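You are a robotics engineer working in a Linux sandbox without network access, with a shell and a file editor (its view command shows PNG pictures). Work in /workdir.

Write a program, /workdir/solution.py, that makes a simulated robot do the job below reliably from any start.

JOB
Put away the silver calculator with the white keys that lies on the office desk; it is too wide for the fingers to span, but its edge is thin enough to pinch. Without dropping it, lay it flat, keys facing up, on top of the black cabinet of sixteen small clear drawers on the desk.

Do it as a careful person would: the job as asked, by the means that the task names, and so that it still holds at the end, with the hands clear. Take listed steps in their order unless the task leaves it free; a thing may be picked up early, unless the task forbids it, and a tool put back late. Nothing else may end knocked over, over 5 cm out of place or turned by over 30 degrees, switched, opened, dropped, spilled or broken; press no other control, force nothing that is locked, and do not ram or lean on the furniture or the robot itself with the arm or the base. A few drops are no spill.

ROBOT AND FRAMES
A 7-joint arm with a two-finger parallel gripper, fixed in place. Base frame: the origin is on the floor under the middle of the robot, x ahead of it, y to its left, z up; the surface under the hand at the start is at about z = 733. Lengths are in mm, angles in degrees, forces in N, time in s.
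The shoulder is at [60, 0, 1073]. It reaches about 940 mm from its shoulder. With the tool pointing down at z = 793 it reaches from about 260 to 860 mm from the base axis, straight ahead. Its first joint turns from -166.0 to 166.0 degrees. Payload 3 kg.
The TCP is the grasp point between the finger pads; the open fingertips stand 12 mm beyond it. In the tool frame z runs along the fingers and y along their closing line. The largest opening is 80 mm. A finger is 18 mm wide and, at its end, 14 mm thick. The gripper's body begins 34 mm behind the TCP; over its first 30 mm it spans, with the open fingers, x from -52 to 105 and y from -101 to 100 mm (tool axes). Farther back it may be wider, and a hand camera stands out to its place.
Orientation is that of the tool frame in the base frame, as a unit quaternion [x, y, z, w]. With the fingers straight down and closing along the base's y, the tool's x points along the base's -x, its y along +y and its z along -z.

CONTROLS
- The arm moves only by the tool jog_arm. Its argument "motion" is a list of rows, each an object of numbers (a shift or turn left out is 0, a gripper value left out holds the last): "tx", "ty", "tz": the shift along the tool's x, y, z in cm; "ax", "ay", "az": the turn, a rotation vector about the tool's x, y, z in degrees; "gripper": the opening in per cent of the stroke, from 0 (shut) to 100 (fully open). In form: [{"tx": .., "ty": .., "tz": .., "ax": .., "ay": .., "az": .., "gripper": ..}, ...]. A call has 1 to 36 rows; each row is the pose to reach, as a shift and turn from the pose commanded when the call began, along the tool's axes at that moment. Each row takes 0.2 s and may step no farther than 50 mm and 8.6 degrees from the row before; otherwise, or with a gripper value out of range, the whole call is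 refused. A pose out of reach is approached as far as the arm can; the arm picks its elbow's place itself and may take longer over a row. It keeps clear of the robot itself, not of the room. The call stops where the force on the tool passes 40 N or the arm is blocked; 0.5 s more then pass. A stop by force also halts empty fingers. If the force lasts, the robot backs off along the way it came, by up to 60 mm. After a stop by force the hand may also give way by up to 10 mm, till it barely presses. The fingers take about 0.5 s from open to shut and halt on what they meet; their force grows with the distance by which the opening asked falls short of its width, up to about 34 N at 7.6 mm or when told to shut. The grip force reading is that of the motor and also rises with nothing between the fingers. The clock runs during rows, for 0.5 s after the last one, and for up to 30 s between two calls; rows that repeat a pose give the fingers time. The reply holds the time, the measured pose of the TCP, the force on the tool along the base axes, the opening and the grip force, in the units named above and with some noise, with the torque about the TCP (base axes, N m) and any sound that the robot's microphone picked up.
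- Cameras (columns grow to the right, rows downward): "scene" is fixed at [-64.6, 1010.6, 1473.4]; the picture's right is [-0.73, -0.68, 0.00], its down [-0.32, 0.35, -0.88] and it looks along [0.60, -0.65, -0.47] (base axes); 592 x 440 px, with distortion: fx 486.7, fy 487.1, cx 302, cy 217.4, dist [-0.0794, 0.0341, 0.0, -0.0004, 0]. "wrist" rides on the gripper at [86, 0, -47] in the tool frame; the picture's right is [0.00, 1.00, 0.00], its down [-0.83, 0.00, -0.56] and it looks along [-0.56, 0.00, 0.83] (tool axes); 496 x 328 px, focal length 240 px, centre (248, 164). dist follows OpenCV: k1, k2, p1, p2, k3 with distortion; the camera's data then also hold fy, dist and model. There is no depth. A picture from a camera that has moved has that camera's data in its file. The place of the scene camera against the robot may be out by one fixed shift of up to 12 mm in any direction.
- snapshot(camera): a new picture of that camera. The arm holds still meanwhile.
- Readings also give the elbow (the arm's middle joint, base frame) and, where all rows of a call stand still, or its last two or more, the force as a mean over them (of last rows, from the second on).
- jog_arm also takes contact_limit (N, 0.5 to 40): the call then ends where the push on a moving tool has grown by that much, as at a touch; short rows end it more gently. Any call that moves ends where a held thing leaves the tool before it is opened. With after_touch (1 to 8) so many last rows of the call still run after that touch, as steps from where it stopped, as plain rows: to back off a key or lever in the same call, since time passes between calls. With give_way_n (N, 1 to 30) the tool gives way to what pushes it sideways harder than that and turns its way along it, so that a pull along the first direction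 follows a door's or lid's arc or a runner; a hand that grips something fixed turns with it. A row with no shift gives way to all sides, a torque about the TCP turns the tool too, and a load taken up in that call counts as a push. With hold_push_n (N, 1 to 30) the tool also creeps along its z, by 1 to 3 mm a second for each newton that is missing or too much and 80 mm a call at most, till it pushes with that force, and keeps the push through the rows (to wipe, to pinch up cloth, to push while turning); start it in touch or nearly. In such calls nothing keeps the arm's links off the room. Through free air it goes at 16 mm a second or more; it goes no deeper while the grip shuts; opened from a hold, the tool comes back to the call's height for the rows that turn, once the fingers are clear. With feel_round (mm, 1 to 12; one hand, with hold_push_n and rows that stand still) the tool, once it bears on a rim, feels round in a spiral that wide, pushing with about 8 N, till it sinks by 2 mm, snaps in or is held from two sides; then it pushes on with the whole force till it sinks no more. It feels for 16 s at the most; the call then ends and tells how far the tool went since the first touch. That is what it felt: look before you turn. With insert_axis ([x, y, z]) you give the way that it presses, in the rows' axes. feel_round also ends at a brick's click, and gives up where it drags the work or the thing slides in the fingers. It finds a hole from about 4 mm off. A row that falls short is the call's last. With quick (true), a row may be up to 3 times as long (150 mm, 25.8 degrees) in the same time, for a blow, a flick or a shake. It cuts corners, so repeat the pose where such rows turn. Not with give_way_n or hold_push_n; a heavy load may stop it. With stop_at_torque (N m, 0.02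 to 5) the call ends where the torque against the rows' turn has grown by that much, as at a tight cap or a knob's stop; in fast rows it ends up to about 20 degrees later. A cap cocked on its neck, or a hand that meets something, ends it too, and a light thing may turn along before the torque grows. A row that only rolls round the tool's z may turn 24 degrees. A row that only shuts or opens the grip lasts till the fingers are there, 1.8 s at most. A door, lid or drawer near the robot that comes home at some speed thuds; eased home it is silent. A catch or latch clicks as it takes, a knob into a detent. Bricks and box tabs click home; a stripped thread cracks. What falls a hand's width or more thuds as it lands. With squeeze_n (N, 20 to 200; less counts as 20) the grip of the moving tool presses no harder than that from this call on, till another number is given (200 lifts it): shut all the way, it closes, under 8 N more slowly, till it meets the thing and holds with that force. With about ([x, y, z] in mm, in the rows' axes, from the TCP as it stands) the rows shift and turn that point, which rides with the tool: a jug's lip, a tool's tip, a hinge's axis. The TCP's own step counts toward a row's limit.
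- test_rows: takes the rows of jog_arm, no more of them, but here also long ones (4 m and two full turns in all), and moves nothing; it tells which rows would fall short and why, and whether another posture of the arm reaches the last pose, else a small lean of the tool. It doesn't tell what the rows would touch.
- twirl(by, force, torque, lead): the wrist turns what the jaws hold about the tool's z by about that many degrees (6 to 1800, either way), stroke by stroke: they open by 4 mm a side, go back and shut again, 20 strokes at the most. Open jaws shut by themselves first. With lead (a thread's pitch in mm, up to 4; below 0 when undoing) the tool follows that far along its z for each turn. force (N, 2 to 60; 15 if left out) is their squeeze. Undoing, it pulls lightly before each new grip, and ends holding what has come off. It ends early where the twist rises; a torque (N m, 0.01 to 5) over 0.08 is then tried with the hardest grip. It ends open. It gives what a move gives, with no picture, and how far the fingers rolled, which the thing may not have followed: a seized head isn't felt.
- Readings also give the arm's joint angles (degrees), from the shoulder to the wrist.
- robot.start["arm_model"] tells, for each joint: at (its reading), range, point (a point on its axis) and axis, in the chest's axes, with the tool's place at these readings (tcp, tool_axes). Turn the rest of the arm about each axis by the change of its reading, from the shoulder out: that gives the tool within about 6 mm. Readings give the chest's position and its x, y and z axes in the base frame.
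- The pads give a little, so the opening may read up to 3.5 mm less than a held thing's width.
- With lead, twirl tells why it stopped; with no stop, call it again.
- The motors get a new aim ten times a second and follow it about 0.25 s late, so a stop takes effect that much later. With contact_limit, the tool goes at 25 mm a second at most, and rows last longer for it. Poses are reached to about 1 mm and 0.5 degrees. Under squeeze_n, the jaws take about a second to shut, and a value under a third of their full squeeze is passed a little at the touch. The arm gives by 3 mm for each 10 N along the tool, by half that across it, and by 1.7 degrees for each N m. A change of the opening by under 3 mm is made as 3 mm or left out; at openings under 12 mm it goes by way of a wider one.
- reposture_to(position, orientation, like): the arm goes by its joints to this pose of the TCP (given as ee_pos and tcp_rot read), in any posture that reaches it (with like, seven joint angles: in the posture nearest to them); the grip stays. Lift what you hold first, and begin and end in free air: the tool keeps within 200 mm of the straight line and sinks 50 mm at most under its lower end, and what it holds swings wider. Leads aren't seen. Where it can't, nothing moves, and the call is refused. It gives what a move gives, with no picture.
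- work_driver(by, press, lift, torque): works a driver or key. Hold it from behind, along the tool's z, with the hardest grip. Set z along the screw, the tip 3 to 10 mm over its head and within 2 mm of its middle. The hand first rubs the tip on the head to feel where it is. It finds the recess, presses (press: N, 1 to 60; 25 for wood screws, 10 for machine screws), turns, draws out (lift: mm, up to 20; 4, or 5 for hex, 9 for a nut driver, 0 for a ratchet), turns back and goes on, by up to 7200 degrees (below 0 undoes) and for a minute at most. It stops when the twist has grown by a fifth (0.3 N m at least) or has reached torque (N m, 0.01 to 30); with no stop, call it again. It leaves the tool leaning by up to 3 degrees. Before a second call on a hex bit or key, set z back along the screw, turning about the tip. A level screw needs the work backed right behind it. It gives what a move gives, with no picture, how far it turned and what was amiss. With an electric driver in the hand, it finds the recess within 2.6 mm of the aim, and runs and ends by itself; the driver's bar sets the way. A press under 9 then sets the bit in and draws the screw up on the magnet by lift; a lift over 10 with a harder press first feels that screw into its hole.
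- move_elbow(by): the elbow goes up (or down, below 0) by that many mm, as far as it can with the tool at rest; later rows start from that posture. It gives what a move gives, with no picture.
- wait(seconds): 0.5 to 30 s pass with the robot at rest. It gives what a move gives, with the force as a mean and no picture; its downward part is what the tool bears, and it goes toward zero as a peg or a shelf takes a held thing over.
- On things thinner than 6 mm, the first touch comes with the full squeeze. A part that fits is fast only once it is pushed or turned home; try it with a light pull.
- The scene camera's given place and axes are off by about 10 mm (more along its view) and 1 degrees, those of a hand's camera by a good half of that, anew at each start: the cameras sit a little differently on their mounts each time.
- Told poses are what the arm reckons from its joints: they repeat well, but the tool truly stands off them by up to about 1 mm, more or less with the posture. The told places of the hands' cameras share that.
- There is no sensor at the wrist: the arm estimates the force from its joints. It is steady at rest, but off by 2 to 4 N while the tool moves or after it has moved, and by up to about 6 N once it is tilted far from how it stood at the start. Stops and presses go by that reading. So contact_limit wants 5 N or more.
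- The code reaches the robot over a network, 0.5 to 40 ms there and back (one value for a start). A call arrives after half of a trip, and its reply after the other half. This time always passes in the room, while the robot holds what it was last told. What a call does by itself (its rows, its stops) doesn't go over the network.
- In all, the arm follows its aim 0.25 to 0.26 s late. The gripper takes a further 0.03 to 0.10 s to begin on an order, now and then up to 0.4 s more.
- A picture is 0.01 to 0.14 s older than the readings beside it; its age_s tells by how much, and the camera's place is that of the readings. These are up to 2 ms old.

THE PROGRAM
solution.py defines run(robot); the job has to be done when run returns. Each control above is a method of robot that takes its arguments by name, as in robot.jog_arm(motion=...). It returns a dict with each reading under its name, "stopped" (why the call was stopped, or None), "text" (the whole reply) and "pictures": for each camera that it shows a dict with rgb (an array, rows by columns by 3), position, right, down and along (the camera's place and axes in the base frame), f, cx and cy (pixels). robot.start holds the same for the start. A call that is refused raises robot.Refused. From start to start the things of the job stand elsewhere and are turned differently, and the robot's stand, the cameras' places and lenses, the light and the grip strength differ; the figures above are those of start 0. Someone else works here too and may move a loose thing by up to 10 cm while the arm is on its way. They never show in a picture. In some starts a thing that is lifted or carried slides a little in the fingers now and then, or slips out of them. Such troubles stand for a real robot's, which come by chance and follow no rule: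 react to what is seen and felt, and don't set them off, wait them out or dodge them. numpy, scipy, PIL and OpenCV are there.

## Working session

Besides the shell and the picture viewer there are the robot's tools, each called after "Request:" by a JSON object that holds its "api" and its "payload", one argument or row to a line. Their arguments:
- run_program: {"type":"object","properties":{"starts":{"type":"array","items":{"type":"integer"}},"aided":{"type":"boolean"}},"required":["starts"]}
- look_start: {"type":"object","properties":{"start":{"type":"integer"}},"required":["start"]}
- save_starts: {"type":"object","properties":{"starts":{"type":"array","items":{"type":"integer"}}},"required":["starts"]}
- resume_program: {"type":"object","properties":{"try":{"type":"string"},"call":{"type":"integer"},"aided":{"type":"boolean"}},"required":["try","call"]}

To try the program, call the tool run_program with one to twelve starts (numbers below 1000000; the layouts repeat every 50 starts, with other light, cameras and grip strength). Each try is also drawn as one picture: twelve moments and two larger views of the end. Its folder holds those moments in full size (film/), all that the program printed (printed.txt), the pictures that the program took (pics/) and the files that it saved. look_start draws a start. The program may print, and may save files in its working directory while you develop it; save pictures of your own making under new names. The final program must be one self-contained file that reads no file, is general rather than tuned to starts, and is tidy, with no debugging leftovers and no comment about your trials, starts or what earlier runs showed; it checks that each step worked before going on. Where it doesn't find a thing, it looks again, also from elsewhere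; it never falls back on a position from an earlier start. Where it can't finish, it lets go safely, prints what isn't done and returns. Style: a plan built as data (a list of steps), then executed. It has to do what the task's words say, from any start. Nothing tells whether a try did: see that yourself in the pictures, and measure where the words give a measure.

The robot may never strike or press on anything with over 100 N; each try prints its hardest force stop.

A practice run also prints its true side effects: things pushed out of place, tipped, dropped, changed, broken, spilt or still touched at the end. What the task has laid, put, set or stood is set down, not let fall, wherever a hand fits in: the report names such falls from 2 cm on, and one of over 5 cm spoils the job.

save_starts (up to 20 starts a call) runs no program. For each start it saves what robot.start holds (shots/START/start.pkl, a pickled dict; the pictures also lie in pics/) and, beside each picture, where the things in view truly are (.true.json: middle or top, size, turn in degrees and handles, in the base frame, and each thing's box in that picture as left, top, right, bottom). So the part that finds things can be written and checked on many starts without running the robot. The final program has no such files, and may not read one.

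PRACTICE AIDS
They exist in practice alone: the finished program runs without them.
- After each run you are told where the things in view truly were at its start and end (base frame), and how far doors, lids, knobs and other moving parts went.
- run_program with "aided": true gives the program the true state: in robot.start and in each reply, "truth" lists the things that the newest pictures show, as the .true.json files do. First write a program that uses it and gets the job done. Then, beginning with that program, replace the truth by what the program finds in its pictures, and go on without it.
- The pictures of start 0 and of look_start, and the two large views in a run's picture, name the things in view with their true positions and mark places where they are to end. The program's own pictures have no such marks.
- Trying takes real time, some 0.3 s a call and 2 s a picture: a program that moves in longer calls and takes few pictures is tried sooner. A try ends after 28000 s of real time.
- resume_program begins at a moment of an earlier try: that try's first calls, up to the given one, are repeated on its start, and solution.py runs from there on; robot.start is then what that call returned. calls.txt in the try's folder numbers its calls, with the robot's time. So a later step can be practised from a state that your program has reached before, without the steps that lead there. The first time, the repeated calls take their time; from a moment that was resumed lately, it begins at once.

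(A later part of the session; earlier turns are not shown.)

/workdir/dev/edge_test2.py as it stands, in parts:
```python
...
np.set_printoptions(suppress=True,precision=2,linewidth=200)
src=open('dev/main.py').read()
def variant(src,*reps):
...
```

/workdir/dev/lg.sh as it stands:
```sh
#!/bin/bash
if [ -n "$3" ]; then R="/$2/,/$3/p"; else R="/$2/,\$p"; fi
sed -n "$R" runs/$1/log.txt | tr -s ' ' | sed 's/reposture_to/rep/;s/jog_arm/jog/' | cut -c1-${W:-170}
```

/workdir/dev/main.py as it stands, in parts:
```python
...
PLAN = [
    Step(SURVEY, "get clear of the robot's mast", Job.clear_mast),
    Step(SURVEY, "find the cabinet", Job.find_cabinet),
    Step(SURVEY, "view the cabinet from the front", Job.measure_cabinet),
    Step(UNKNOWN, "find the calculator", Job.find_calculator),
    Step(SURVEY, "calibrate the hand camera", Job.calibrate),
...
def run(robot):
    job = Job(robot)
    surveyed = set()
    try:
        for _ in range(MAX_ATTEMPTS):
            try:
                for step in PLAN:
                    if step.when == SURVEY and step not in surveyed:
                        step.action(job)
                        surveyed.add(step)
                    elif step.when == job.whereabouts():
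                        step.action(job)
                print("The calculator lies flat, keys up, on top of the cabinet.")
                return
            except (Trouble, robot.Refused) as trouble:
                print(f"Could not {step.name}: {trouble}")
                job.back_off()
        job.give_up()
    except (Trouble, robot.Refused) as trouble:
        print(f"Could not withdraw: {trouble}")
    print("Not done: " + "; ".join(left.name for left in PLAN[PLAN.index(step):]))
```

```bash
cd /workdir && python3 - <<'E'
s=open('dev/main.py').read()
old='''    print("Not done: " + "; ".join(left.name for left in PLAN[PLAN.index(step):]))
'''
assert old in s
s=s.replace(old,'''    left = [later.name for later in PLAN[PLAN.index(step):] if later not in surveyed]
    print("Not done: " + "; ".join(left))
''')
open('dev/main.py','w').write(s)
E
diff dev/main_v9.py dev/main.py; cp dev/main.py dev/main_v10.py; cat dev/main.py dev/wrap.py > solution.py
```

```text
208c208,209
<     return ab / np.sqrt(aa * bb + 1) * np.minimum(1, shown.mean((1, 2)) / 0.2)
---
>     trust = np.minimum(1, shown.mean((1, 2)) / 0.4) ** 0.5    # a small part may fit by chance
>     return trust * ab / np.sqrt(aa * bb + 1)
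307,308c308,309
< def trace_edge(views, inside, half_length, calculator):
<     """Scan outward from the frame `inside` to the first straight border that all views show.
---
> def trace_edge(views, inside, calculator):
>     """Scan outward from the frame `inside` for as far as some view shows bare desk.
309a311
>     That is the desk's edge only if all views show one straight border there; else gives None.
312c314
<     along, out = np.arange(-half_length, half_length, 4.0), np.arange(500.0)
---
>     along, out = np.arange(-200, 200, 4.0), np.arange(500.0)
316c318
<     strips += 2 * (strips - strips.mean(3, keepdims=True))    # hue tells more than brightness
---
>     strips += 4 * (strips - strips.mean(3, keepdims=True))    # hue tells more than brightness
326,328c328,333
<     share = (coarse > 0.15).sum(1) / np.maximum(np.isfinite(coarse).sum(1), len(along) / 2)
<     borders = np.flatnonzero(share.min(0) > 0.75)
<     if not len(borders):
---
>     plain, marked = (coarse < 0.3).sum(1), (coarse > 0.3).sum(1)    # hidden spots count as neither
>     stop = (plain > np.maximum(marked, len(along) / 8)).any(0).argmin()
>     border = (marked > np.maximum(4 * plain, len(along) / 5)).all(0)
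>     near = np.nan_to_num(contrast(2)[:, :, stop:stop + 11])
>     clear, ys = near.max(2) > np.maximum(0.15, near[..., -1]), -out[stop + near.argmax(2)]
>     if not (border[stop:stop + 8].any() and clear.any()):
330,334c335,336
<     near = np.nan_to_num(contrast(2)[:, :, borders[0]:borders[0] + 14])
<     clear = near.max(2) > 0.08
<     xs, ys = np.broadcast_to(along, clear.shape)[clear], -out[borders[0] + near.argmax(2)][clear]
<     offset, slope = least_squares(lambda line: line[0] + line[1] * xs - ys,
<                                   [np.median(ys), 0], loss="cauchy").x
---
>     offset, slope = least_squares(lambda line: (line[0] + line[1] * along - ys)[clear],
>                                   [np.median(ys[clear]), 0], loss="cauchy").x
340c342
<     front = trace_edge(views, cabinet.at(40, -300), 150, calculator)
---
>     front = trace_edge(views, cabinet.at(10, -300), calculator)
342,343c344,345
<         y = cabinet.to_local(front.origin)[1] + 180
<         end = trace_edge(views, cabinet.at(CAB_WIDTH / 2 - 20, y, turn=90), 160, calculator)
---
>         y = cabinet.to_local(front.origin)[1] + 220
>         end = trace_edge(views, cabinet.at(CAB_WIDTH / 2 - 20, y, turn=90), calculator)
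1044c1046,1047
<     print("Not done: " + "; ".join(left.name for left in PLAN[PLAN.index(step):]))
---
>     left = [later.name for later in PLAN[PLAN.index(step):] if later not in surveyed]
>     print("Not done: " + "; ".join(left))
```

Request:
{"api": "run_program", "payload": {
  "starts": [42,92,156,68,40,44],
  "aided": true
}}

```text
start 42: the program ran to its end; ended at 129 s after 80 calls; force stops 0; side effects: none; picture: runs/032_start42/film.png
truly, at the start (base frame, mm): calculator middle [525.0, 126.0, 732.0], turned 145.0 degrees; spares cabinet top top [669.0, 591.0, 1022.0], turned -43.0 degrees; spare knob middle [674.0, 525.0, 965.0], turned -67.0 degrees; bill lamp switch middle [197.0, 480.0, 868.0], turned to -25.0 degrees (shut -25.0, open 25.0)
truly, at the end (base frame, mm): calculator middle [728.0, 537.0, 1032.0], turned 47.0 degrees; spares cabinet top top [669.0, 591.0, 1022.0], turned -43.0 degrees; top third spares cabinet drawer middle [701.0, 555.0, 970.0], slid to 0.0 (shut 0.0, open 125.0); top right spares cabinet drawer middle [772.0, 489.0, 970.0], slid to 0.0 (shut 0.0, open 125.0); top second spares cabinet drawer middle [630.0, 621.0, 970.0], slid to 0.0 (shut 0.0, open 125.0); second third spares cabinet drawer middle [701.0, 555.0, 897.0], slid to 0.0 (shut 0.0, open 125.0); second right spares cabinet drawer middle [772.0, 489.0, 897.0], slid to 0.0 (shut 0.0, open 125.0); second second spares cabinet drawer middle [630.0, 621.0, 897.0], slid to 0.0 (shut 0.0, open 125.0); top left spares cabinet drawer middle [559.0, 687.0, 970.0], slid to 0.0 (shut 0.0, open 125.0); third third spares cabinet drawer middle [701.0, 555.0, 824.0], slid to 0.0 (shut 0.0, open 125.0); third right spares cabinet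 drawer middle [772.0, 489.0, 824.0], slid to 0.0 (shut 0.0, open 125.0); second left spares cabinet drawer middle [559.0, 687.0, 897.0], slid to 0.0 (shut 0.0, open 125.0); third second spares cabinet drawer middle [630.0, 621.0, 824.0], slid to 0.0 (shut 0.0, open 125.0); third left spares cabinet drawer middle [559.0, 687.0, 824.0], slid to 0.0 (shut 0.0, open 125.0); bottom third spares cabinet drawer middle [701.0, 555.0, 751.0], slid to 0.0 (shut 0.0, open 125.0); bottom right spares cabinet drawer middle [772.0, 489.0, 751.0], slid to 0.0 (shut 0.0, open 125.0)
truly, parts that move: bill lamp switch turns from -25 (shut) to 25 (open) degrees: -25 at the start, -25 to -25 on the way, -25 at the end; top second spares cabinet drawer slides from 0 (shut) to 125 (open) mm: 0 at the start, 0 to 0 on the way, 0 at the end; top third spares cabinet drawer slides from 0 (shut) to 125 (open) mm: 0 at the start, 0 to 0 on the way, 0 at the end; top left spares cabinet drawer slides from 0 (shut) to 125 (open) mm: 0 at the start, 0 to 0 on the way, 0 at the end; top right spares cabinet drawer slides from 0 (shut) to 125 (open) mm: 0 at the start, 0 to 0 on the way, 0 at the end; second second spares cabinet drawer slides from 0 (shut) to 125 (open) mm: 0 at the start, 0 to 0 on the way, 0 at the end; second third spares cabinet drawer slides from 0 (shut) to 125 (open) mm: 0 at the start, 0 to 0 on the way, 0 at the end; second left spares cabinet drawer slides from 0 (shut) to 125 (open) mm: 0 at the start, 0 to 0 on the way, 0 at the end
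The calculator lies flat, keys up, on top of the cabinet.

start 92: the program ran to its end; ended at 135 s after 84 calls; force stops 0; side effects: none; picture: runs/032_start92/film.png
truly, at the start (base frame, mm): calculator middle [282.0, 460.0, 747.0], turned -170.0 degrees; spares cabinet top top [55.0, 892.0, 1037.0], turned 2.0 degrees
truly, at the end (base frame, mm): calculator middle [136.0, 890.0, 1047.0], turned 91.0 degrees; spares cabinet top top [55.0, 892.0, 1037.0], turned 2.0 degrees; top third spares cabinet drawer middle [104.0, 888.0, 985.0], slid to 0.0 (shut 0.0, open 125.0); top right spares cabinet drawer middle [201.0, 892.0, 985.0], slid to 0.0 (shut 0.0, open 125.0); top second spares cabinet drawer middle [7.0, 885.0, 985.0], slid to 0.0 (shut 0.0, open 125.0); second third spares cabinet drawer middle [104.0, 888.0, 912.0], slid to 0.0 (shut 0.0, open 125.0); second right spares cabinet drawer middle [201.0, 892.0, 912.0], slid to 0.0 (shut 0.0, open 125.0); second second spares cabinet drawer middle [7.0, 885.0, 912.0], slid to 0.0 (shut 0.0, open 125.0); top left spares cabinet drawer middle [-90.0, 881.0, 985.0], slid to 0.0 (shut 0.0, open 125.0); third third spares cabinet drawer middle [104.0, 888.0, 839.0], slid to 0.0 (shut 0.0, open 125.0); third right spares cabinet drawer middle [201.0, 892.0, 839.0], slid to 0.0 (shut 0.0, open 125.0); second left spares cabinet drawer middle [-90.0, 881.0, 912.0], slid to 0.0 (shut 0.0, open 125.0); third second spares cabinet drawer middle [7.0, 885.0, 839.0], slid to 0.0 (shut 0.0, open 125.0); third left spares cabinet drawer middle [-90.0, 881.0, 839.0], slid to 0.0 (shut 0.0, open 125.0); bottom third spares cabinet drawer middle [104.0, 888.0, 766.0], slid to 0.0 (shut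 0.0, open 125.0); bottom right spares cabinet drawer middle [201.0, 892.0, 766.0], slid to 0.0 (shut 0.0, open 125.0)
truly, parts that move: top second spares cabinet drawer slides from 0 (shut) to 125 (open) mm: 0 at the start, 0 to 0 on the way, 0 at the end; top third spares cabinet drawer slides from 0 (shut) to 125 (open) mm: 0 at the start, 0 to 0 on the way, 0 at the end; top left spares cabinet drawer slides from 0 (shut) to 125 (open) mm: 0 at the start, 0 to 0 on the way, 0 at the end; top right spares cabinet drawer slides from 0 (shut) to 125 (open) mm: 0 at the start, 0 to 0 on the way, 0 at the end; second second spares cabinet drawer slides from 0 (shut) to 125 (open) mm: 0 at the start, 0 to 0 on the way, 0 at the end; second third spares cabinet drawer slides from 0 (shut) to 125 (open) mm: 0 at the start, 0 to 0 on the way, 0 at the end; bill lamp switch turns from -25 (shut) to 25 (open) degrees: -25 at the start, -25 to -25 on the way, -25 at the end; second left spares cabinet drawer slides from 0 (shut) to 125 (open) mm: 0 at the start, 0 to 0 on the way, 0 at the end
The calculator lies flat, keys up, on top of the cabinet.

start 156: the program ran to its end; ended at 138 s after 84 calls; force stops 0; side effects: none; picture: runs/032_start156/film.png
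truly, at the start (base frame, mm): calculator middle [186.0, 477.0, 738.0], turned 70.0 degrees; spares cabinet top top [189.0, 872.0, 1028.0], turned -6.0 degrees
truly, at the end (base frame, mm): calculator middle [265.0, 860.0, 1038.0], turned -95.0 degrees; spares cabinet top top [189.0, 872.0, 1028.0], turned -6.0 degrees; top third spares cabinet drawer middle [236.0, 862.0, 976.0], slid to 0.0 (shut 0.0, open 125.0); top right spares cabinet drawer middle [333.0, 851.0, 976.0], slid to 0.0 (shut 0.0, open 125.0); top second spares cabinet drawer middle [140.0, 873.0, 976.0], slid to 0.0 (shut 0.0, open 125.0); second third spares cabinet drawer middle [236.0, 862.0, 903.0], slid to 0.0 (shut 0.0, open 125.0); second right spares cabinet drawer middle [333.0, 851.0, 903.0], slid to 0.0 (shut 0.0, open 125.0); second second spares cabinet drawer middle [140.0, 873.0, 903.0], slid to 0.0 (shut 0.0, open 125.0); top left spares cabinet drawer middle [44.0, 884.0, 976.0], slid to 0.0 (shut 0.0, open 125.0); third third spares cabinet drawer middle [236.0, 862.0, 830.0], slid to 0.0 (shut 0.0, open 125.0); third right spares cabinet drawer middle [333.0, 851.0, 830.0], slid to 0.0 (shut 0.0, open 125.0); second left spares cabinet drawer middle [44.0, 884.0, 903.0], slid to 0.0 (shut 0.0, open 125.0); third second spares cabinet drawer middle [140.0, 873.0, 830.0], slid to 0.0 (shut 0.0, open 125.0); third left spares cabinet drawer middle [44.0, 884.0, 830.0], slid to 0.0 (shut 0.0, open 125.0); bottom third spares cabinet drawer middle [236.0, 862.0, 757.0], slid to 0.0 (shut 0.0, open 125.0); bottom right spares cabinet drawer middle [333.0, 851.0, 757.0], slid to 0.0 (shut 0.0, open 125.0)
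truly, parts that move: top second spares cabinet drawer slides from 0 (shut) to 125 (open) mm: 0 at the start, 0 to 0 on the way, 0 at the end; top third spares cabinet drawer slides from 0 (shut) to 125 (open) mm: 0 at the start, 0 to 0 on the way, 0 at the end; top left spares cabinet drawer slides from 0 (shut) to 125 (open) mm: 0 at the start, 0 to 0 on the way, 0 at the end; top right spares cabinet drawer slides from 0 (shut) to 125 (open) mm: 0 at the start, 0 to 0 on the way, 0 at the end; second second spares cabinet drawer slides from 0 (shut) to 125 (open) mm: 0 at the start, 0 to 0 on the way, 0 at the end; second third spares cabinet drawer slides from 0 (shut) to 125 (open) mm: 0 at the start, 0 to 0 on the way, 0 at the end; bill lamp switch turns from -25 (shut) to 25 (open) degrees: -25 at the start, -25 to -25 on the way, -25 at the end; second left spares cabinet drawer slides from 0 (shut) to 125 (open) mm: 0 at the start, 0 to 0 on the way, 0 at the end
The calculator lies flat, keys up, on top of the cabinet.

start 68: the program ran to its end; ended at 149 s after 89 calls; force stops 0; side effects: none; picture: runs/032_start68/film.png
truly, at the start (base frame, mm): calculator middle [140.0, 597.0, 746.0], turned 136.0 degrees; spares cabinet top top [684.0, 545.0, 1036.0], turned -85.0 degrees; fire extinguisher middle [737.0, 27.0, 1316.0], turned -85.0 degrees; top right spares cabinet drawer middle [691.0, 400.0, 984.0], slid to 0.0 (shut 0.0, open 125.0)
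truly, at the end (base frame, mm): calculator middle [679.0, 545.0, 1046.0], turned -172.0 degrees; spares cabinet top top [684.0, 545.0, 1036.0], turned -85.0 degrees; spare knob middle [643.0, 493.0, 979.0], turned -109.0 degrees; top third spares cabinet drawer middle [683.0, 496.0, 984.0], slid to 0.0 (shut 0.0, open 125.0); top second spares cabinet drawer middle [675.0, 593.0, 984.0], slid to 0.0 (shut 0.0, open 125.0); top right spares cabinet drawer middle [691.0, 400.0, 984.0], slid to 0.0 (shut 0.0, open 125.0); top left spares cabinet drawer middle [668.0, 690.0, 984.0], slid to 0.0 (shut 0.0, open 125.0); second third spares cabinet drawer middle [683.0, 496.0, 911.0], slid to 0.0 (shut 0.0, open 125.0); second second spares cabinet drawer middle [675.0, 593.0, 911.0], slid to 0.0 (shut 0.0, open 125.0); hose fitting middle [626.0, 686.0, 908.0], turned -24.0 degrees; second right spares cabinet drawer middle [691.0, 400.0, 911.0], slid to 0.0 (shut 0.0, open 125.0); second left spares cabinet drawer middle [668.0, 690.0, 911.0], slid to 0.0 (shut 0.0, open 125.0); star nozzle middle [634.0, 590.0, 829.0], turned -32.0 degrees; third third spares cabinet drawer middle [683.0, 496.0, 838.0], slid to 0.0 (shut 0.0, open 125.0); third second spares cabinet drawer middle [675.0, 593.0, 838.0], slid to 0.0 (shut 0.0, open 125.0); third right spares cabinet drawer middle [691.0, 400.0, 838.0], slid to 0.0 (shut 0.0, open 125.0)
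truly, parts that move: top right spares cabinet drawer slides from 0 (shut) to 125 (open) mm: 0 at the start, 0 to 0 on the way, 0 at the end; top third spares cabinet drawer slides from 0 (shut) to 125 (open) mm: 0 at the start, 0 to 0 on the way, 0 at the end; top second spares cabinet drawer slides from 0 (shut) to 125 (open) mm: 0 at the start, 0 to 0 on the way, 0 at the end; top left spares cabinet drawer slides from 0 (shut) to 125 (open) mm: 0 at the start, 0 to 0 on the way, 0 at the end; second third spares cabinet drawer slides from 0 (shut) to 125 (open) mm: 0 at the start, 0 to 0 on the way, 0 at the end; second second spares cabinet drawer slides from 0 (shut) to 125 (open) mm: 0 at the start, 0 to 0 on the way, 0 at the end; second right spares cabinet drawer slides from 0 (shut) to 125 (open) mm: 0 at the start, 0 to 0 on the way, 0 at the end; second left spares cabinet drawer slides from 0 (shut) to 125 (open) mm: 0 at the start, 0 to 0 on the way, 0 at the end
The calculator lies flat, keys up, on top of the cabinet.

start 40: the program ran to its end; ended at 145 s after 90 calls; force stops 0; side effects: none; picture: runs/032_start40/film.png
truly, at the start (base frame, mm): calculator middle [131.0, 467.0, 748.0], turned -66.0 degrees; spares cabinet top top [101.0, 882.0, 1038.0], turned -2.0 degrees
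truly, at the end (base frame, mm): calculator middle [230.0, 894.0, 1048.0], turned -92.0 degrees; spares cabinet top top [101.0, 882.0, 1038.0], turned -2.0 degrees; spare knob middle [148.0, 835.0, 980.0], turned -25.0 degrees; top third spares cabinet drawer middle [149.0, 875.0, 986.0], slid to 0.0 (shut 0.0, open 125.0); top right spares cabinet drawer middle [246.0, 873.0, 986.0], slid to 0.0 (shut 0.0, open 125.0); top second spares cabinet drawer middle [52.0, 878.0, 986.0], slid to 0.0 (shut 0.0, open 125.0); second third spares cabinet drawer middle [149.0, 875.0, 913.0], slid to 0.0 (shut 0.0, open 125.0); second right spares cabinet drawer middle [246.0, 873.0, 913.0], slid to 0.0 (shut 0.0, open 125.0); second second spares cabinet drawer middle [52.0, 878.0, 913.0], slid to 0.0 (shut 0.0, open 125.0); top left spares cabinet drawer middle [-45.0, 881.0, 986.0], slid to 0.0 (shut 0.0, open 125.0); third third spares cabinet drawer middle [149.0, 875.0, 840.0], slid to 0.0 (shut 0.0, open 125.0); third right spares cabinet drawer middle [246.0, 873.0, 840.0], slid to 0.0 (shut 0.0, open 125.0); second left spares cabinet drawer middle [-45.0, 881.0, 913.0], slid to 0.0 (shut 0.0, open 125.0); star nozzle middle [51.0, 837.0, 830.0], turned 52.0 degrees; third second spares cabinet drawer middle [52.0, 878.0, 840.0], slid to 0.0 (shut 0.0, open 125.0); third left spares cabinet drawer middle [-45.0, 881.0, 840.0], slid to 0.0 (shut 0.0, open 125.0)
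truly, parts that move: top third spares cabinet drawer slides from 0 (shut) to 125 (open) mm: 0 at the start, 0 to 0 on the way, 0 at the end; top second spares cabinet drawer slides from 0 (shut) to 125 (open) mm: 0 at the start, 0 to 0 on the way, 0 at the end; top right spares cabinet drawer slides from 0 (shut) to 125 (open) mm: 0 at the start, 0 to 0 on the way, 0 at the end; top left spares cabinet drawer slides from 0 (shut) to 125 (open) mm: 0 at the start, 0 to 0 on the way, 0 at the end; second third spares cabinet drawer slides from 0 (shut) to 125 (open) mm: 0 at the start, 0 to 0 on the way, 0 at the end; second second spares cabinet drawer slides from 0 (shut) to 125 (open) mm: 0 at the start, 0 to 0 on the way, 0 at the end; bill lamp switch turns from -25 (shut) to 25 (open) degrees: -25 at the start, -25 to -25 on the way, -25 at the end; second right spares cabinet drawer slides from 0 (shut) to 125 (open) mm: 0 at the start, 0 to 0 on the way, 0 at the end
Could not push it fully onto the top: the calculator has been moved
The calculator lies flat, keys up, on top of the cabinet.

start 44: the program ran to its end; ended at 157 s after 94 calls; force stops 0; side effects: none; picture: runs/032_start44/film.png
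truly, at the start (base frame, mm): calculator middle [278.0, 339.0, 740.0], turned -82.0 degrees; spares cabinet top top [105.0, 871.0, 1030.0], turned -3.0 degrees
truly, at the end (base frame, mm): calculator middle [184.0, 867.0, 1040.0], turned -92.0 degrees; spares cabinet top top [105.0, 871.0, 1030.0], turned -3.0 degrees; spare knob middle [150.0, 823.0, 973.0], turned -27.0 degrees; top third spares cabinet drawer middle [153.0, 864.0, 978.0], slid to 0.0 (shut 0.0, open 125.0); top right spares cabinet drawer middle [250.0, 859.0, 978.0], slid to 0.0 (shut 0.0, open 125.0); top second spares cabinet drawer middle [56.0, 869.0, 978.0], slid to 0.0 (shut 0.0, open 125.0); second third spares cabinet drawer middle [153.0, 864.0, 905.0], slid to 0.0 (shut 0.0, open 125.0); second right spares cabinet drawer middle [250.0, 859.0, 905.0], slid to 0.0 (shut 0.0, open 125.0); second second spares cabinet drawer middle [56.0, 869.0, 905.0], slid to 0.0 (shut 0.0, open 125.0); top left spares cabinet drawer middle [-41.0, 874.0, 978.0], slid to 0.0 (shut 0.0, open 125.0); third third spares cabinet drawer middle [153.0, 864.0, 832.0], slid to 0.0 (shut 0.0, open 125.0); third right spares cabinet drawer middle [250.0, 859.0, 832.0], slid to 0.0 (shut 0.0, open 125.0); second left spares cabinet drawer middle [-41.0, 874.0, 905.0], slid to 0.0 (shut 0.0, open 125.0); star nozzle middle [53.0, 828.0, 823.0], turned 51.0 degrees; third second spares cabinet drawer middle [56.0, 869.0, 832.0], slid to 0.0 (shut 0.0, open 125.0); third left spares cabinet drawer middle [-41.0, 874.0, 832.0], slid to 0.0 (shut 0.0, open 125.0)
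truly, parts that move: top third spares cabinet drawer slides from 0 (shut) to 125 (open) mm: 0 at the start, 0 to 0 on the way, 0 at the end; top second spares cabinet drawer slides from 0 (shut) to 125 (open) mm: 0 at the start, 0 to 0 on the way, 0 at the end; top right spares cabinet drawer slides from 0 (shut) to 125 (open) mm: 0 at the start, 0 to 0 on the way, 0 at the end; top left spares cabinet drawer slides from 0 (shut) to 125 (open) mm: 0 at the start, 0 to 0 on the way, 0 at the end; second third spares cabinet drawer slides from 0 (shut) to 125 (open) mm: 0 at the start, 0 to 0 on the way, 0 at the end; second second spares cabinet drawer slides from 0 (shut) to 125 (open) mm: 0 at the start, 0 to 0 on the way, 0 at the end; second right spares cabinet drawer slides from 0 (shut) to 125 (open) mm: 0 at the start, 0 to 0 on the way, 0 at the end; second left spares cabinet drawer slides from 0 (shut) to 125 (open) mm: 0 at the start, 0 to 0 on the way, 0 at the end
The calculator lies flat, keys up, on top of the cabinet.
```

```bash
cd /workdir && cp dev/main.py solution.py; grep "edges \[" runs/032_*/log.txt | tr -s ' '; grep -c "" runs/032_*/log.txt >/dev/null; W=200 dev/lg.sh 032_start40 "> pinch"; tail -22 runs/030_start40/calls.txt | tr '\n' ';'
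```

```text
runs/032_start156/log.txt: edges [ 261.2 -611.1 0. ] [ 259.2 -611.1 0. ] 0.13 -0.39
runs/032_start40/log.txt: edges [ 262.8 -609.6 0. ] [ 259.8 -609.6 0. ] 0.46 -0.35
runs/032_start42/log.txt: edges [ 260.3 -610.9 0. ] [ 257.7 -610.9 0. ] 0.29 -0.37
runs/032_start44/log.txt: edges [ 256. -613.5 0. ] [ 253.4 -613.4 0. ] 0.0 -0.68
runs/032_start68/log.txt: edges [ 259.2 -607.9 0. ] [ 256.6 -607.9 0. ] 0.59 -0.09
runs/032_start92/log.txt: edges [ 249.8 -613.4 0. ] [ 246.8 -613.3 0. ] -0.13 -0.93
> pinch its overhanging side
 jog 82.4 [329.0, 347.7, 917.3] F [2.1, -0.8, -1.2] op 63.9 0.2 q [ 9 8 44 133 -6 61 5] 
 rep 84.6 [383.6, 346.2, 918.1] F [2.8, 0.0, 0.1] op 63.9 0.1 q [ 8 51 26 92 29 117 -54] 
 rep 86.0 [411.3, 346.2, 749.0] F [1.9, -1.4, 0.0] op 63.9 0.0 q [ 18 76 16 66 26 118 -60] 
 jog 88.9 [363.0, 346.3, 748.2] F [2.2, -2.7, 1.1] op 63.9 0.0 q [ 18 70 16 82 27 110 -63] 
 jog 93.4 [363.1, 346.4, 747.7] F [1.7, -2.6, 0.4] op 16.4 29.7 q [ 18 70 16 82 27 110 -63] 
 inhand [-0.3 1.3 35.1] yaw -1 tilt 1
> lift it
 jog 97.2 [363.2, 345.7, 899.2] F [-0.4, -2.1, -1.4] op 16.4 30.0 q [ 15 49 19 96 32 116 -58] 
 inhand [-0. 1.7 35.2] yaw 0 tilt 1
> carry it to the cabinet
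 rep 99.4 [209.7, 550.3, 1068.3] F [0.4, -3.0, 1.7] op 16.4 29.5 q [ 32 23 23 113 74 95 -44] 
 REFUSED rep it found no way there; nothing moved [ 177.3 792.8 1117.7] [ 63. 38. 34. 71. 126. -13. -55.]
 rep 100.8 [209.4, 550.5, 1068.0] F [1.9, -0.8, 0.8] op 16.4 29.8 q [ 41 13 18 114 61 81 -36] 
 rep 103.7 [176.6, 792.6, 1117.5] F [-1.0, -1.7, -0.1] op 16.4 29.8 q [ 73 32 20 81 104 -6 -23] 
 inhand [-0.3 2.1 35.6] yaw 0 tilt 24
> set it down across the top's front edge
 jog 106.6 [177.8, 793.1, 1083.0] F [0.3, -3.3, 2.0] op 16.4 29.9 q [ 80 34 9 80 122 -1 -37] 
 jog 109.7 [178.0, 793.1, 1083.3] F [0.7, -2.9, 1.4] op 56.1 0.2 q [ 80 34 9 80 122 -1 -37] 
 jog 112.4 [177.5, 793.4, 1052.0] F [-1.5, -3.4, 2.4] op 56.1 0.1 q [ 84 36 2 80 132 2 -44] 
 jog 114.7 [176.1, 722.9, 1052.3] F [-0.7, -2.4, 2.6] op 56.1 0.0 q [ 89 23 -6 99 146 10 -56] 
 calc err [ 0.1 -8.7 -56.4] -179.9 true in cab [ 79.6 -55.3 366.4] -90
> push it fully onto the top
 rep 119.2 [175.3, 731.2, 1168.3] F [0.5, -2.8, 2.3] op 56.1 0.1 q [ 43 18 39 109 -14 3 -179] 
 match calc 0.87 [ 179.6 823.8 1038.6] -92.4
 jog 122.0 [175.2, 731.2, 1168.4] F [-1.3, -2.9, 1.0] op 80.0 0.1 q [ 43 18 39 110 -14 2 -178] 
 rep 123.8 [176.3, 750.1, 1113.2] F [-1.7, -1.5, 0.2] op 80.0 0.2 q [ 52 28 36 87 -18 45 -178] 
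 jog 126.7 [177.2, 749.5, 1057.0] F [-1.4, -1.3, 1.6] op 80.0 0.0 q [ 52 31 34 91 -21 39 -176] 
 match calc 0.13 [ 175.2 831.8 1038.6] -82.0
 TROUBLE the calculator has been moved
 jog 129.6 [177.2, 749.4, 1127.3] F [-0.1, -1.3, -1.2] op 80.0 0.3 q [ 51 28 37 85 -19 48 -178] 
> find the calculator
 rep 134.7 [167.0, 506.8, 1112.4] F [1.2, 1.9, -3.6] op 80.0 0.1 q [ 51 19 32 88 -6 110 6] 
 match calc 0.33 [551.9 399. 738.6] 127.2
 rep 141.5 [175.4, 731.2, 1168.4] F [-0.5, -1.6, 0.9] op 80.0 0.0 q [ 39 19 45 104 -17 18 -177] 
 match calc 0.88 [ 230.4 894.3 1038.6] -91.2
 calc err [0.4 0.3 0.6] 0.8 true in cab [129.4 14.3 309.4] -90
> push it fully onto the top
 rep 143.8 [175.3, 731.2, 1168.4] F [-0.7, -1.5, 1.2] op 80.0 0.0 q [ 39 19 45 104 -17 18 -177] 
 match calc 0.87 [ 230.4 894.3 1038.6] -91.2
 calc err [0.4 0.3 0.6] 0.8 true in cab [129.4 14.3 309.4] -90
61 105.9 s jog_arm;62 108.8 s jog_arm;63 110.3 s jog_arm;64 112.6 s jog_arm;65 117.3 s reposture_to;66 118.3 s wait;67 118.3 s snapshot;68 120.3 s jog_arm;69 122.1 s reposture_to;70 125.0 s jog_arm;71 126.0 s wait;72 126.0 s snapshot;73 127.8 s jog_arm;74 133.0 s reposture_to;75 134.0 s wait;76 134.0 s snapshot;77 139.8 s reposture_to;78 140.8 s wait;79 140.8 s snapshot;80 142.2 s reposture_to;81 143.2 s wait;82 143.2 s snapshot;
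```

View /workdir/runs/032_start40/film.png

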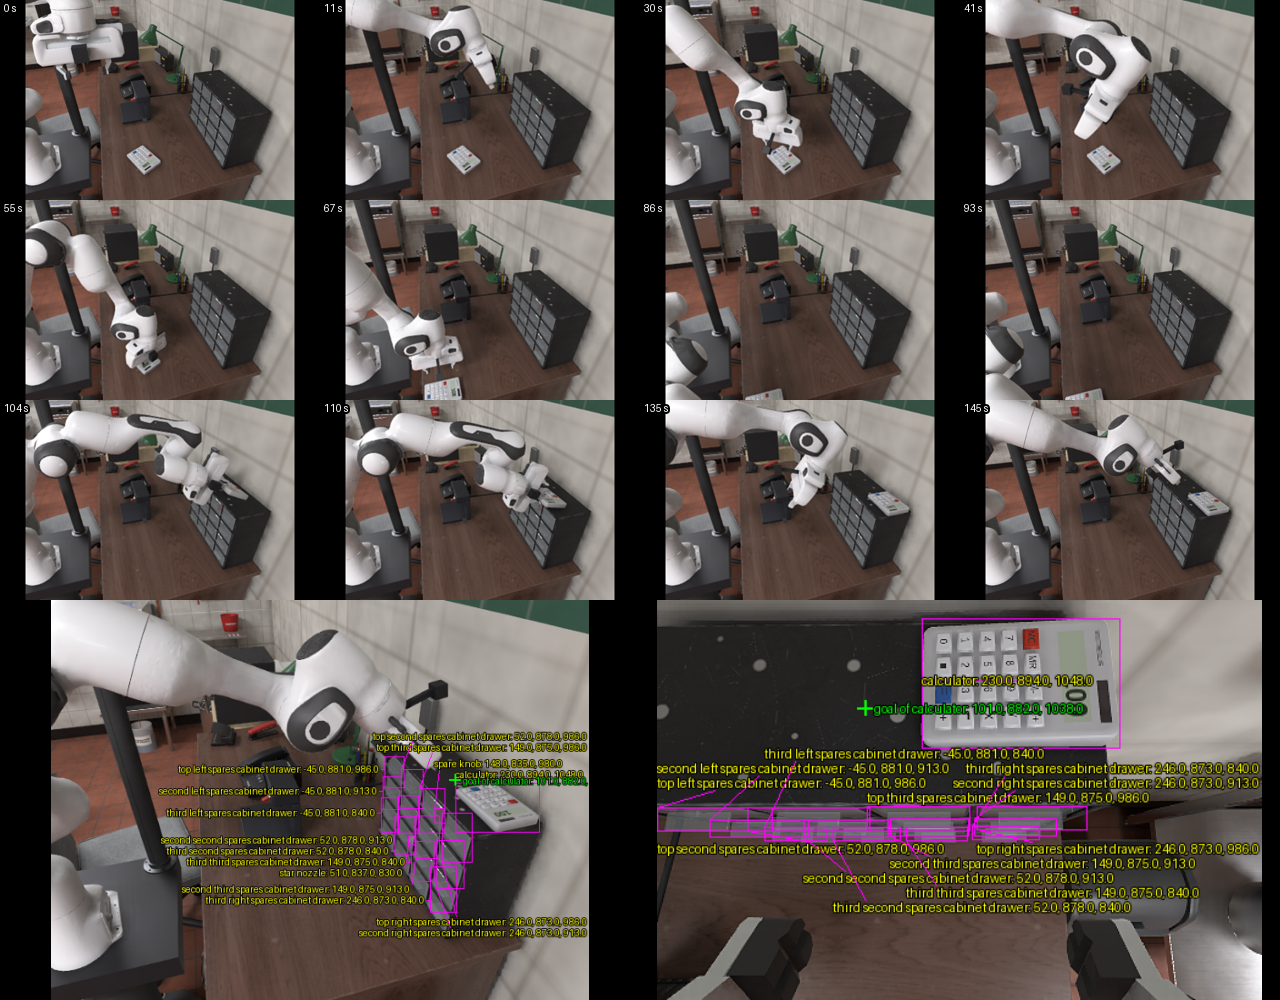

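```bash
cd /workdir && cmp solution.py dev/main.py && echo clean && awk 'length>100' solution.py | wc -l; ls runs | sed 's/.*start//' | sort -nu | tr '\n' ' '; ls shots 2>/dev/null | sort -n | tr '\n' ' '
```

```text
clean
0
0 1 2 3 4 5 6 7 8 9 10 11 12 13 14 15 16 17 18 19 20 21 22 23 24 25 26 27 28 29 30 31 32 33 34 35 36 37 38 39 40 41 42 43 44 56 57 58 59 62 68 69 70 72 73 81 92 105 111 122 126 127 129 133 156 160 172 201 202 203 204 212 214 215 217 220 221 262 312 0 1 2 3 4 5 6 7 8 9 10 11 12 13 14 15 16 17 18 19 20 21 22 23 24 25 26 27 28 29 30 31 32 33 34 50 51 52 53 54 55 56 57 58 59 60 61 62 63 64 65 66 67 68 69 70 71 72 73 74 75 76 77 78 79 80 81 82 83 84 100 101 102 103 104 105 106 107 108 109 110 111 112 113 114 115 116 117 118 119 120 121 122 123 124 125 126 127 128 129 130 131 132 133 134 157 159 160 162 207 209 210 212 262 312 
```

Request:
{"api": "run_program", "payload": {
  "starts": [45,46,47,48,49],
  "aided": false
}}

```text
start 45: the program ran to its end; ended at 133 s after 74 calls; force stops 0; side effects: none; picture: runs/033_start45/film.png
truly, at the start (base frame, mm): calculator middle [391.0, -15.0, 739.0], turned -90.0 degrees; spares cabinet top top [853.0, -134.0, 1029.0], turned -94.0 degrees; bill lamp switch middle [470.0, 164.0, 875.0], turned to -25.0 degrees (shut -25.0, open 25.0)
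truly, at the end (base frame, mm): calculator middle [846.0, -214.0, 1039.0], turned 178.0 degrees; spares cabinet top top [853.0, -134.0, 1029.0], turned -94.0 degrees; spare knob middle [804.0, -179.0, 971.0], turned -118.0 degrees; top third spares cabinet drawer middle [845.0, -182.0, 976.0], slid to 0.0 (shut 0.0, open 125.0); top right spares cabinet drawer middle [838.0, -278.0, 976.0], slid to 0.0 (shut 0.0, open 125.0); top second spares cabinet drawer middle [851.0, -85.0, 976.0], slid to 0.0 (shut 0.0, open 125.0); second third spares cabinet drawer middle [845.0, -182.0, 903.0], slid to 0.0 (shut 0.0, open 125.0); rubber foot middle [818.0, -277.0, 894.0], turned -63.0 degrees; second right spares cabinet drawer middle [838.0, -278.0, 903.0], slid to 0.0 (shut 0.0, open 125.0); second second spares cabinet drawer middle [851.0, -85.0, 903.0], slid to 0.0 (shut 0.0, open 125.0); top left spares cabinet drawer middle [858.0, 12.0, 976.0], slid to 0.0 (shut 0.0, open 125.0); third third spares cabinet drawer middle [845.0, -182.0, 830.0], slid to 0.0 (shut 0.0, open 125.0); hose fitting middle [816.0, 15.0, 900.0], turned -33.0 degrees; third right spares cabinet drawer middle [838.0, -278.0, 830.0], slid to 0.0 (shut 0.0, open 125.0); second left spares cabinet drawer middle [858.0, 12.0, 903.0], slid to 0.0 (shut 0.0, open 125.0); star nozzle middle [810.0, -81.0, 821.0], turned -40.0 degrees
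truly, parts that move: bill lamp switch turns from -25 (shut) to 25 (open) degrees: -25 at the start, -25 to -25 on the way, -25 at the end; top third spares cabinet drawer slides from 0 (shut) to 125 (open) mm: 0 at the start, 0 to 0 on the way, 0 at the end; top second spares cabinet drawer slides from 0 (shut) to 125 (open) mm: 0 at the start, 0 to 0 on the way, 0 at the end; top right spares cabinet drawer slides from 0 (shut) to 125 (open) mm: 0 at the start, 0 to 0 on the way, 0 at the end; top left spares cabinet drawer slides from 0 (shut) to 125 (open) mm: 0 at the start, 0 to 0 on the way, 0 at the end; second third spares cabinet drawer slides from 0 (shut) to 125 (open) mm: 0 at the start, 0 to 0 on the way, 0 at the end; second second spares cabinet drawer slides from 0 (shut) to 125 (open) mm: 0 at the start, 0 to 0 on the way, 0 at the end; second right spares cabinet drawer slides from 0 (shut) to 125 (open) mm: 0 at the start, 0 to 0 on the way, 0 at the end
The calculator lies flat, keys up, on top of the cabinet.

start 46: the program ran to its end; ended at 141 s after 84 calls; force stops 0; side effects: none; picture: runs/033_start46/film.png
truly, at the start (base frame, mm): calculator middle [547.0, 260.0, 736.0], turned -124.0 degrees; spares cabinet top top [875.0, 183.0, 1026.0], turned -92.0 degrees
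truly, at the end (base frame, mm): calculator middle [877.0, 264.0, 1036.0], turned 178.0 degrees; spares cabinet top top [875.0, 183.0, 1026.0], turned -92.0 degrees; top second spares cabinet drawer middle [872.0, 232.0, 974.0], slid to 0.0 (shut 0.0, open 125.0); top left spares cabinet drawer middle [875.0, 329.0, 974.0], slid to 0.0 (shut 0.0, open 125.0); top third spares cabinet drawer middle [868.0, 135.0, 974.0], slid to 0.0 (shut 0.0, open 125.0); second second spares cabinet drawer middle [872.0, 232.0, 901.0], slid to 0.0 (shut 0.0, open 125.0); second left spares cabinet drawer middle [875.0, 329.0, 901.0], slid to 0.0 (shut 0.0, open 125.0); second third spares cabinet drawer middle [868.0, 135.0, 901.0], slid to 0.0 (shut 0.0, open 125.0); top right spares cabinet drawer middle [864.0, 38.0, 974.0], slid to 0.0 (shut 0.0, open 125.0); third second spares cabinet drawer middle [872.0, 232.0, 828.0], slid to 0.0 (shut 0.0, open 125.0); third left spares cabinet drawer middle [875.0, 329.0, 828.0], slid to 0.0 (shut 0.0, open 125.0); second right spares cabinet drawer middle [864.0, 38.0, 901.0], slid to 0.0 (shut 0.0, open 125.0); third third spares cabinet drawer middle [868.0, 135.0, 828.0], slid to 0.0 (shut 0.0, open 125.0); third right spares cabinet drawer middle [864.0, 38.0, 828.0], slid to 0.0 (shut 0.0, open 125.0); bill lamp switch middle [483.0, 469.0, 872.0], turned to -25.0 degrees (shut -25.0, open 25.0); bottom second spares cabinet drawer middle [872.0, 232.0, 755.0], slid to 0.0 (shut 0.0, open 125.0)
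truly, parts that move: top third spares cabinet drawer slides from 0 (shut) to 125 (open) mm: 0 at the start, 0 to 0 on the way, 0 at the end; top second spares cabinet drawer slides from 0 (shut) to 125 (open) mm: 0 at the start, 0 to 0 on the way, 0 at the end; top right spares cabinet drawer slides from 0 (shut) to 125 (open) mm: 0 at the start, 0 to 0 on the way, 0 at the end; top left spares cabinet drawer slides from 0 (shut) to 125 (open) mm: 0 at the start, 0 to 0 on the way, 0 at the end; second third spares cabinet drawer slides from 0 (shut) to 125 (open) mm: 0 at the start, 0 to 0 on the way, 0 at the end; second second spares cabinet drawer slides from 0 (shut) to 125 (open) mm: 0 at the start, 0 to 0 on the way, 0 at the end; second right spares cabinet drawer slides from 0 (shut) to 125 (open) mm: 0 at the start, 0 to 0 on the way, 0 at the end; second left spares cabinet drawer slides from 0 (shut) to 125 (open) mm: 0 at the start, 0 to 0 on the way, 0 at the end
Could not line the calculator up with the edge: the calculator has been moved
The calculator lies flat, keys up, on top of the cabinet.

start 47: the program ran to its end; ended at 147 s after 78 calls; force stops 0; side effects: none; picture: runs/033_start47/film.png
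truly, at the start (base frame, mm): calculator middle [-9.0, 498.0, 737.0], turned 118.0 degrees; spares cabinet top top [4.0, 900.0, 1027.0], turned 4.0 degrees; bill lamp switch middle [-235.0, 478.0, 873.0], turned to -25.0 degrees (shut -25.0, open 25.0)
truly, at the end (base frame, mm): calculator middle [84.0, 907.0, 1037.0], turned 94.0 degrees; spares cabinet top top [4.0, 900.0, 1027.0], turned 4.0 degrees; top third spares cabinet drawer middle [53.0, 899.0, 975.0], slid to 0.0 (shut 0.0, open 125.0); top right spares cabinet drawer middle [149.0, 906.0, 975.0], slid to 0.0 (shut 0.0, open 125.0); top second spares cabinet drawer middle [-44.0, 891.0, 975.0], slid to 0.0 (shut 0.0, open 125.0); second third spares cabinet drawer middle [53.0, 899.0, 902.0], slid to 0.0 (shut 0.0, open 125.0); second right spares cabinet drawer middle [149.0, 906.0, 902.0], slid to 0.0 (shut 0.0, open 125.0); second second spares cabinet drawer middle [-44.0, 891.0, 902.0], slid to 0.0 (shut 0.0, open 125.0); top left spares cabinet drawer middle [-141.0, 884.0, 975.0], slid to 0.0 (shut 0.0, open 125.0); third third spares cabinet drawer middle [53.0, 899.0, 829.0], slid to 0.0 (shut 0.0, open 125.0); third right spares cabinet drawer middle [149.0, 906.0, 829.0], slid to 0.0 (shut 0.0, open 125.0); second left spares cabinet drawer middle [-141.0, 884.0, 902.0], slid to 0.0 (shut 0.0, open 125.0); third second spares cabinet drawer middle [-44.0, 891.0, 829.0], slid to 0.0 (shut 0.0, open 125.0); third left spares cabinet drawer middle [-141.0, 884.0, 829.0], slid to 0.0 (shut 0.0, open 125.0); bottom third spares cabinet drawer middle [53.0, 899.0, 756.0], slid to 0.0 (shut 0.0, open 125.0); bottom right spares cabinet drawer middle [149.0, 906.0, 756.0], slid to 0.0 (shut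 0.0, open 125.0)
truly, parts that move: bill lamp switch turns from -25 (shut) to 25 (open) degrees: -25 at the start, -25 to -25 on the way, -25 at the end; top third spares cabinet drawer slides from 0 (shut) to 125 (open) mm: 0 at the start, 0 to 0 on the way, 0 at the end; top second spares cabinet drawer slides from 0 (shut) to 125 (open) mm: 0 at the start, 0 to 0 on the way, 0 at the end; top right spares cabinet drawer slides from 0 (shut) to 125 (open) mm: 0 at the start, 0 to 0 on the way, 0 at the end; top left spares cabinet drawer slides from 0 (shut) to 125 (open) mm: 0 at the start, 0 to 0 on the way, 0 at the end; second third spares cabinet drawer slides from 0 (shut) to 125 (open) mm: 0 at the start, 0 to 0 on the way, 0 at the end; second second spares cabinet drawer slides from 0 (shut) to 125 (open) mm: 0 at the start, 0 to 0 on the way, 0 at the end; second right spares cabinet drawer slides from 0 (shut) to 125 (open) mm: 0 at the start, 0 to 0 on the way, 0 at the end
The calculator lies flat, keys up, on top of the cabinet.

start 48: the program ran to its end; ended at 141 s after 78 calls; force stops 0; side effects: none; picture: runs/033_start48/film.png
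truly, at the start (base frame, mm): calculator middle [547.0, 0.0, 744.0], turned -51.0 degrees; spares cabinet top top [879.0, 39.0, 1034.0], turned -84.0 degrees
truly, at the end (base frame, mm): calculator middle [909.0, -45.0, 1044.0], turned -173.0 degrees; spares cabinet top top [879.0, 39.0, 1034.0], turned -84.0 degrees; spare knob middle [839.0, -14.0, 977.0], turned -108.0 degrees; top third spares cabinet drawer middle [879.0, -10.0, 982.0], slid to 0.0 (shut 0.0, open 125.0); top right spares cabinet drawer middle [889.0, -107.0, 982.0], slid to 0.0 (shut 0.0, open 125.0); top second spares cabinet drawer middle [869.0, 86.0, 982.0], slid to 0.0 (shut 0.0, open 125.0); second third spares cabinet drawer middle [879.0, -10.0, 909.0], slid to 0.0 (shut 0.0, open 125.0); second right spares cabinet drawer middle [889.0, -107.0, 909.0], slid to 0.0 (shut 0.0, open 125.0); second second spares cabinet drawer middle [869.0, 86.0, 909.0], slid to 0.0 (shut 0.0, open 125.0); top left spares cabinet drawer middle [860.0, 183.0, 982.0], slid to 0.0 (shut 0.0, open 125.0); third third spares cabinet drawer middle [879.0, -10.0, 836.0], slid to 0.0 (shut 0.0, open 125.0); hose fitting middle [818.0, 178.0, 906.0], turned -23.0 degrees; third right spares cabinet drawer middle [889.0, -107.0, 836.0], slid to 0.0 (shut 0.0, open 125.0); second left spares cabinet drawer middle [860.0, 183.0, 909.0], slid to 0.0 (shut 0.0, open 125.0); star nozzle middle [829.0, 83.0, 827.0], turned -31.0 degrees; third second spares cabinet drawer middle [869.0, 86.0, 836.0], slid to 0.0 (shut 0.0, open 125.0)
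truly, parts that move: top second spares cabinet drawer slides from 0 (shut) to 125 (open) mm: 0 at the start, 0 to 0 on the way, 0 at the end; top third spares cabinet drawer slides from 0 (shut) to 125 (open) mm: 0 at the start, 0 to 0 on the way, 0 at the end; top left spares cabinet drawer slides from 0 (shut) to 125 (open) mm: 0 at the start, 0 to 0 on the way, 0 at the end; top right spares cabinet drawer slides from 0 (shut) to 125 (open) mm: 0 at the start, 0 to 0 on the way, 0 at the end; second second spares cabinet drawer slides from 0 (shut) to 125 (open) mm: 0 at the start, 0 to 0 on the way, 0 at the end; second third spares cabinet drawer slides from 0 (shut) to 125 (open) mm: 0 at the start, 0 to 0 on the way, 0 at the end; bill lamp switch turns from -25 (shut) to 25 (open) degrees: -25 at the start, -25 to -25 on the way, -25 at the end; second left spares cabinet drawer slides from 0 (shut) to 125 (open) mm: 0 at the start, 0 to 0 on the way, 0 at the end
Could not push it fully onto the top: the calculator has been moved
The calculator lies flat, keys up, on top of the cabinet.

start 49: the program ran to its end; ended at 158 s after 94 calls; force stops 1, the hardest at 40 N; side effects: none; picture: runs/033_start49/film.png
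truly, at the start (base frame, mm): calculator middle [130.0, 570.0, 734.0], turned 81.0 degrees; spares cabinet top top [122.0, 875.0, 1024.0], turned -4.0 degrees
truly, at the end (base frame, mm): calculator middle [202.0, 869.0, 1034.0], turned -94.0 degrees; spares cabinet top top [122.0, 875.0, 1024.0], turned -4.0 degrees; spare knob middle [167.0, 826.0, 967.0], turned -28.0 degrees; top third spares cabinet drawer middle [170.0, 866.0, 972.0], slid to 0.0 (shut 0.0, open 125.0); top right spares cabinet drawer middle [267.0, 860.0, 972.0], slid to 0.0 (shut 0.0, open 125.0); top second spares cabinet drawer middle [73.0, 873.0, 972.0], slid to 0.0 (shut 0.0, open 125.0); second third spares cabinet drawer middle [170.0, 866.0, 899.0], slid to 0.0 (shut 0.0, open 125.0); second right spares cabinet drawer middle [267.0, 860.0, 899.0], slid to 0.0 (shut 0.0, open 125.0); second second spares cabinet drawer middle [73.0, 873.0, 899.0], slid to 0.0 (shut 0.0, open 125.0); top left spares cabinet drawer middle [-23.0, 880.0, 972.0], slid to 0.0 (shut 0.0, open 125.0); third third spares cabinet drawer middle [170.0, 866.0, 826.0], slid to 0.0 (shut 0.0, open 125.0); hose fitting middle [-26.0, 838.0, 896.0], turned 57.0 degrees; third right spares cabinet drawer middle [267.0, 860.0, 826.0], slid to 0.0 (shut 0.0, open 125.0); second left spares cabinet drawer middle [-23.0, 880.0, 899.0], slid to 0.0 (shut 0.0, open 125.0); star nozzle middle [70.0, 832.0, 817.0], turned 50.0 degrees; third second spares cabinet drawer middle [73.0, 873.0, 826.0], slid to 0.0 (shut 0.0, open 125.0)
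truly, parts that move: top third spares cabinet drawer slides from 0 (shut) to 125 (open) mm: 0 at the start, 0 to 0 on the way, 0 at the end; top second spares cabinet drawer slides from 0 (shut) to 125 (open) mm: 0 at the start, 0 to 0 on the way, 0 at the end; top right spares cabinet drawer slides from 0 (shut) to 125 (open) mm: 0 at the start, 0 to 0 on the way, 0 at the end; top left spares cabinet drawer slides from 0 (shut) to 125 (open) mm: 0 at the start, 0 to 0 on the way, 0 at the end; second third spares cabinet drawer slides from 0 (shut) to 125 (open) mm: 0 at the start, 0 to 0 on the way, 0 at the end; second second spares cabinet drawer slides from 0 (shut) to 125 (open) mm: 0 at the start, 0 to 0 on the way, 0 at the end; bill lamp switch turns from -25 (shut) to 25 (open) degrees: -25 at the start, -25 to -25 on the way, -25 at the end; second right spares cabinet drawer slides from 0 (shut) to 125 (open) mm: 0 at the start, 0 to 0 on the way, 0 at the end
Could not line the calculator up with the edge: the calculator is not where it should be
The calculator lies flat, keys up, on top of the cabinet.
```

```bash
cd /workdir && sed -n 22,56p runs/033_start49/calls.txt | tr '\n' ';'; echo; sed -n 22,56p runs/030_start41/calls.txt | tr '\n' ';'
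```

```text
22 35.6 s reposture_to;23 36.6 s wait;24 36.6 s snapshot;25 41.2 s reposture_to;26 42.3 s wait;27 42.3 s snapshot;28 45.0 s reposture_to;29 46.0 s wait;30 46.0 s snapshot;31 49.3 s reposture_to;32 50.6 s jog_arm;33 51.7 s jog_arm;34 52.7 s wait;35 52.7 s snapshot;36 55.3 s jog_arm;37 55.8 s jog_arm;38 56.9 s jog_arm;39 59.6 s reposture_to;40 60.6 s wait;41 60.7 s snapshot;42 63.4 s reposture_to;43 64.4 s wait;44 64.4 s snapshot;45 67.6 s reposture_to;46 68.6 s wait;47 68.7 s snapshot;48 71.9 s reposture_to;49 73.0 s jog_arm;50 74.0 s wait;51 74.0 s snapshot;52 76.4 s jog_arm;53 82.5 s jog_arm;54 83.7 s jog_arm;55 85.4 s reposture_to;56 86.4 s wait;
22 37.8 s wait;23 37.8 s snapshot;24 40.5 s reposture_to;25 41.5 s wait;26 41.6 s snapshot;27 45.5 s reposture_to;28 46.8 s jog_arm;29 47.9 s jog_arm;30 48.9 s wait;31 49.0 s snapshot;32 50.9 s jog_arm;33 55.1 s reposture_to;34 56.1 s wait;35 56.1 s snapshot;36 59.4 s reposture_to;37 60.4 s wait;38 60.4 s snapshot;39 65.1 s reposture_to;40 66.4 s jog_arm;41 67.5 s jog_arm;42 68.5 s wait;43 68.5 s snapshot;44 71.2 s jog_arm;45 75.5 s jog_arm;46 76.6 s jog_arm;47 81.9 s reposture_to;48 82.9 s wait;49 82.9 s snapshot;50 85.2 s jog_arm;51 88.1 s reposture_to;52 91.0 s jog_arm;53 92.0 s wait;54 92.1 s snapshot;55 96.1 s jog_arm;56 96.8 s jog_arm;
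```

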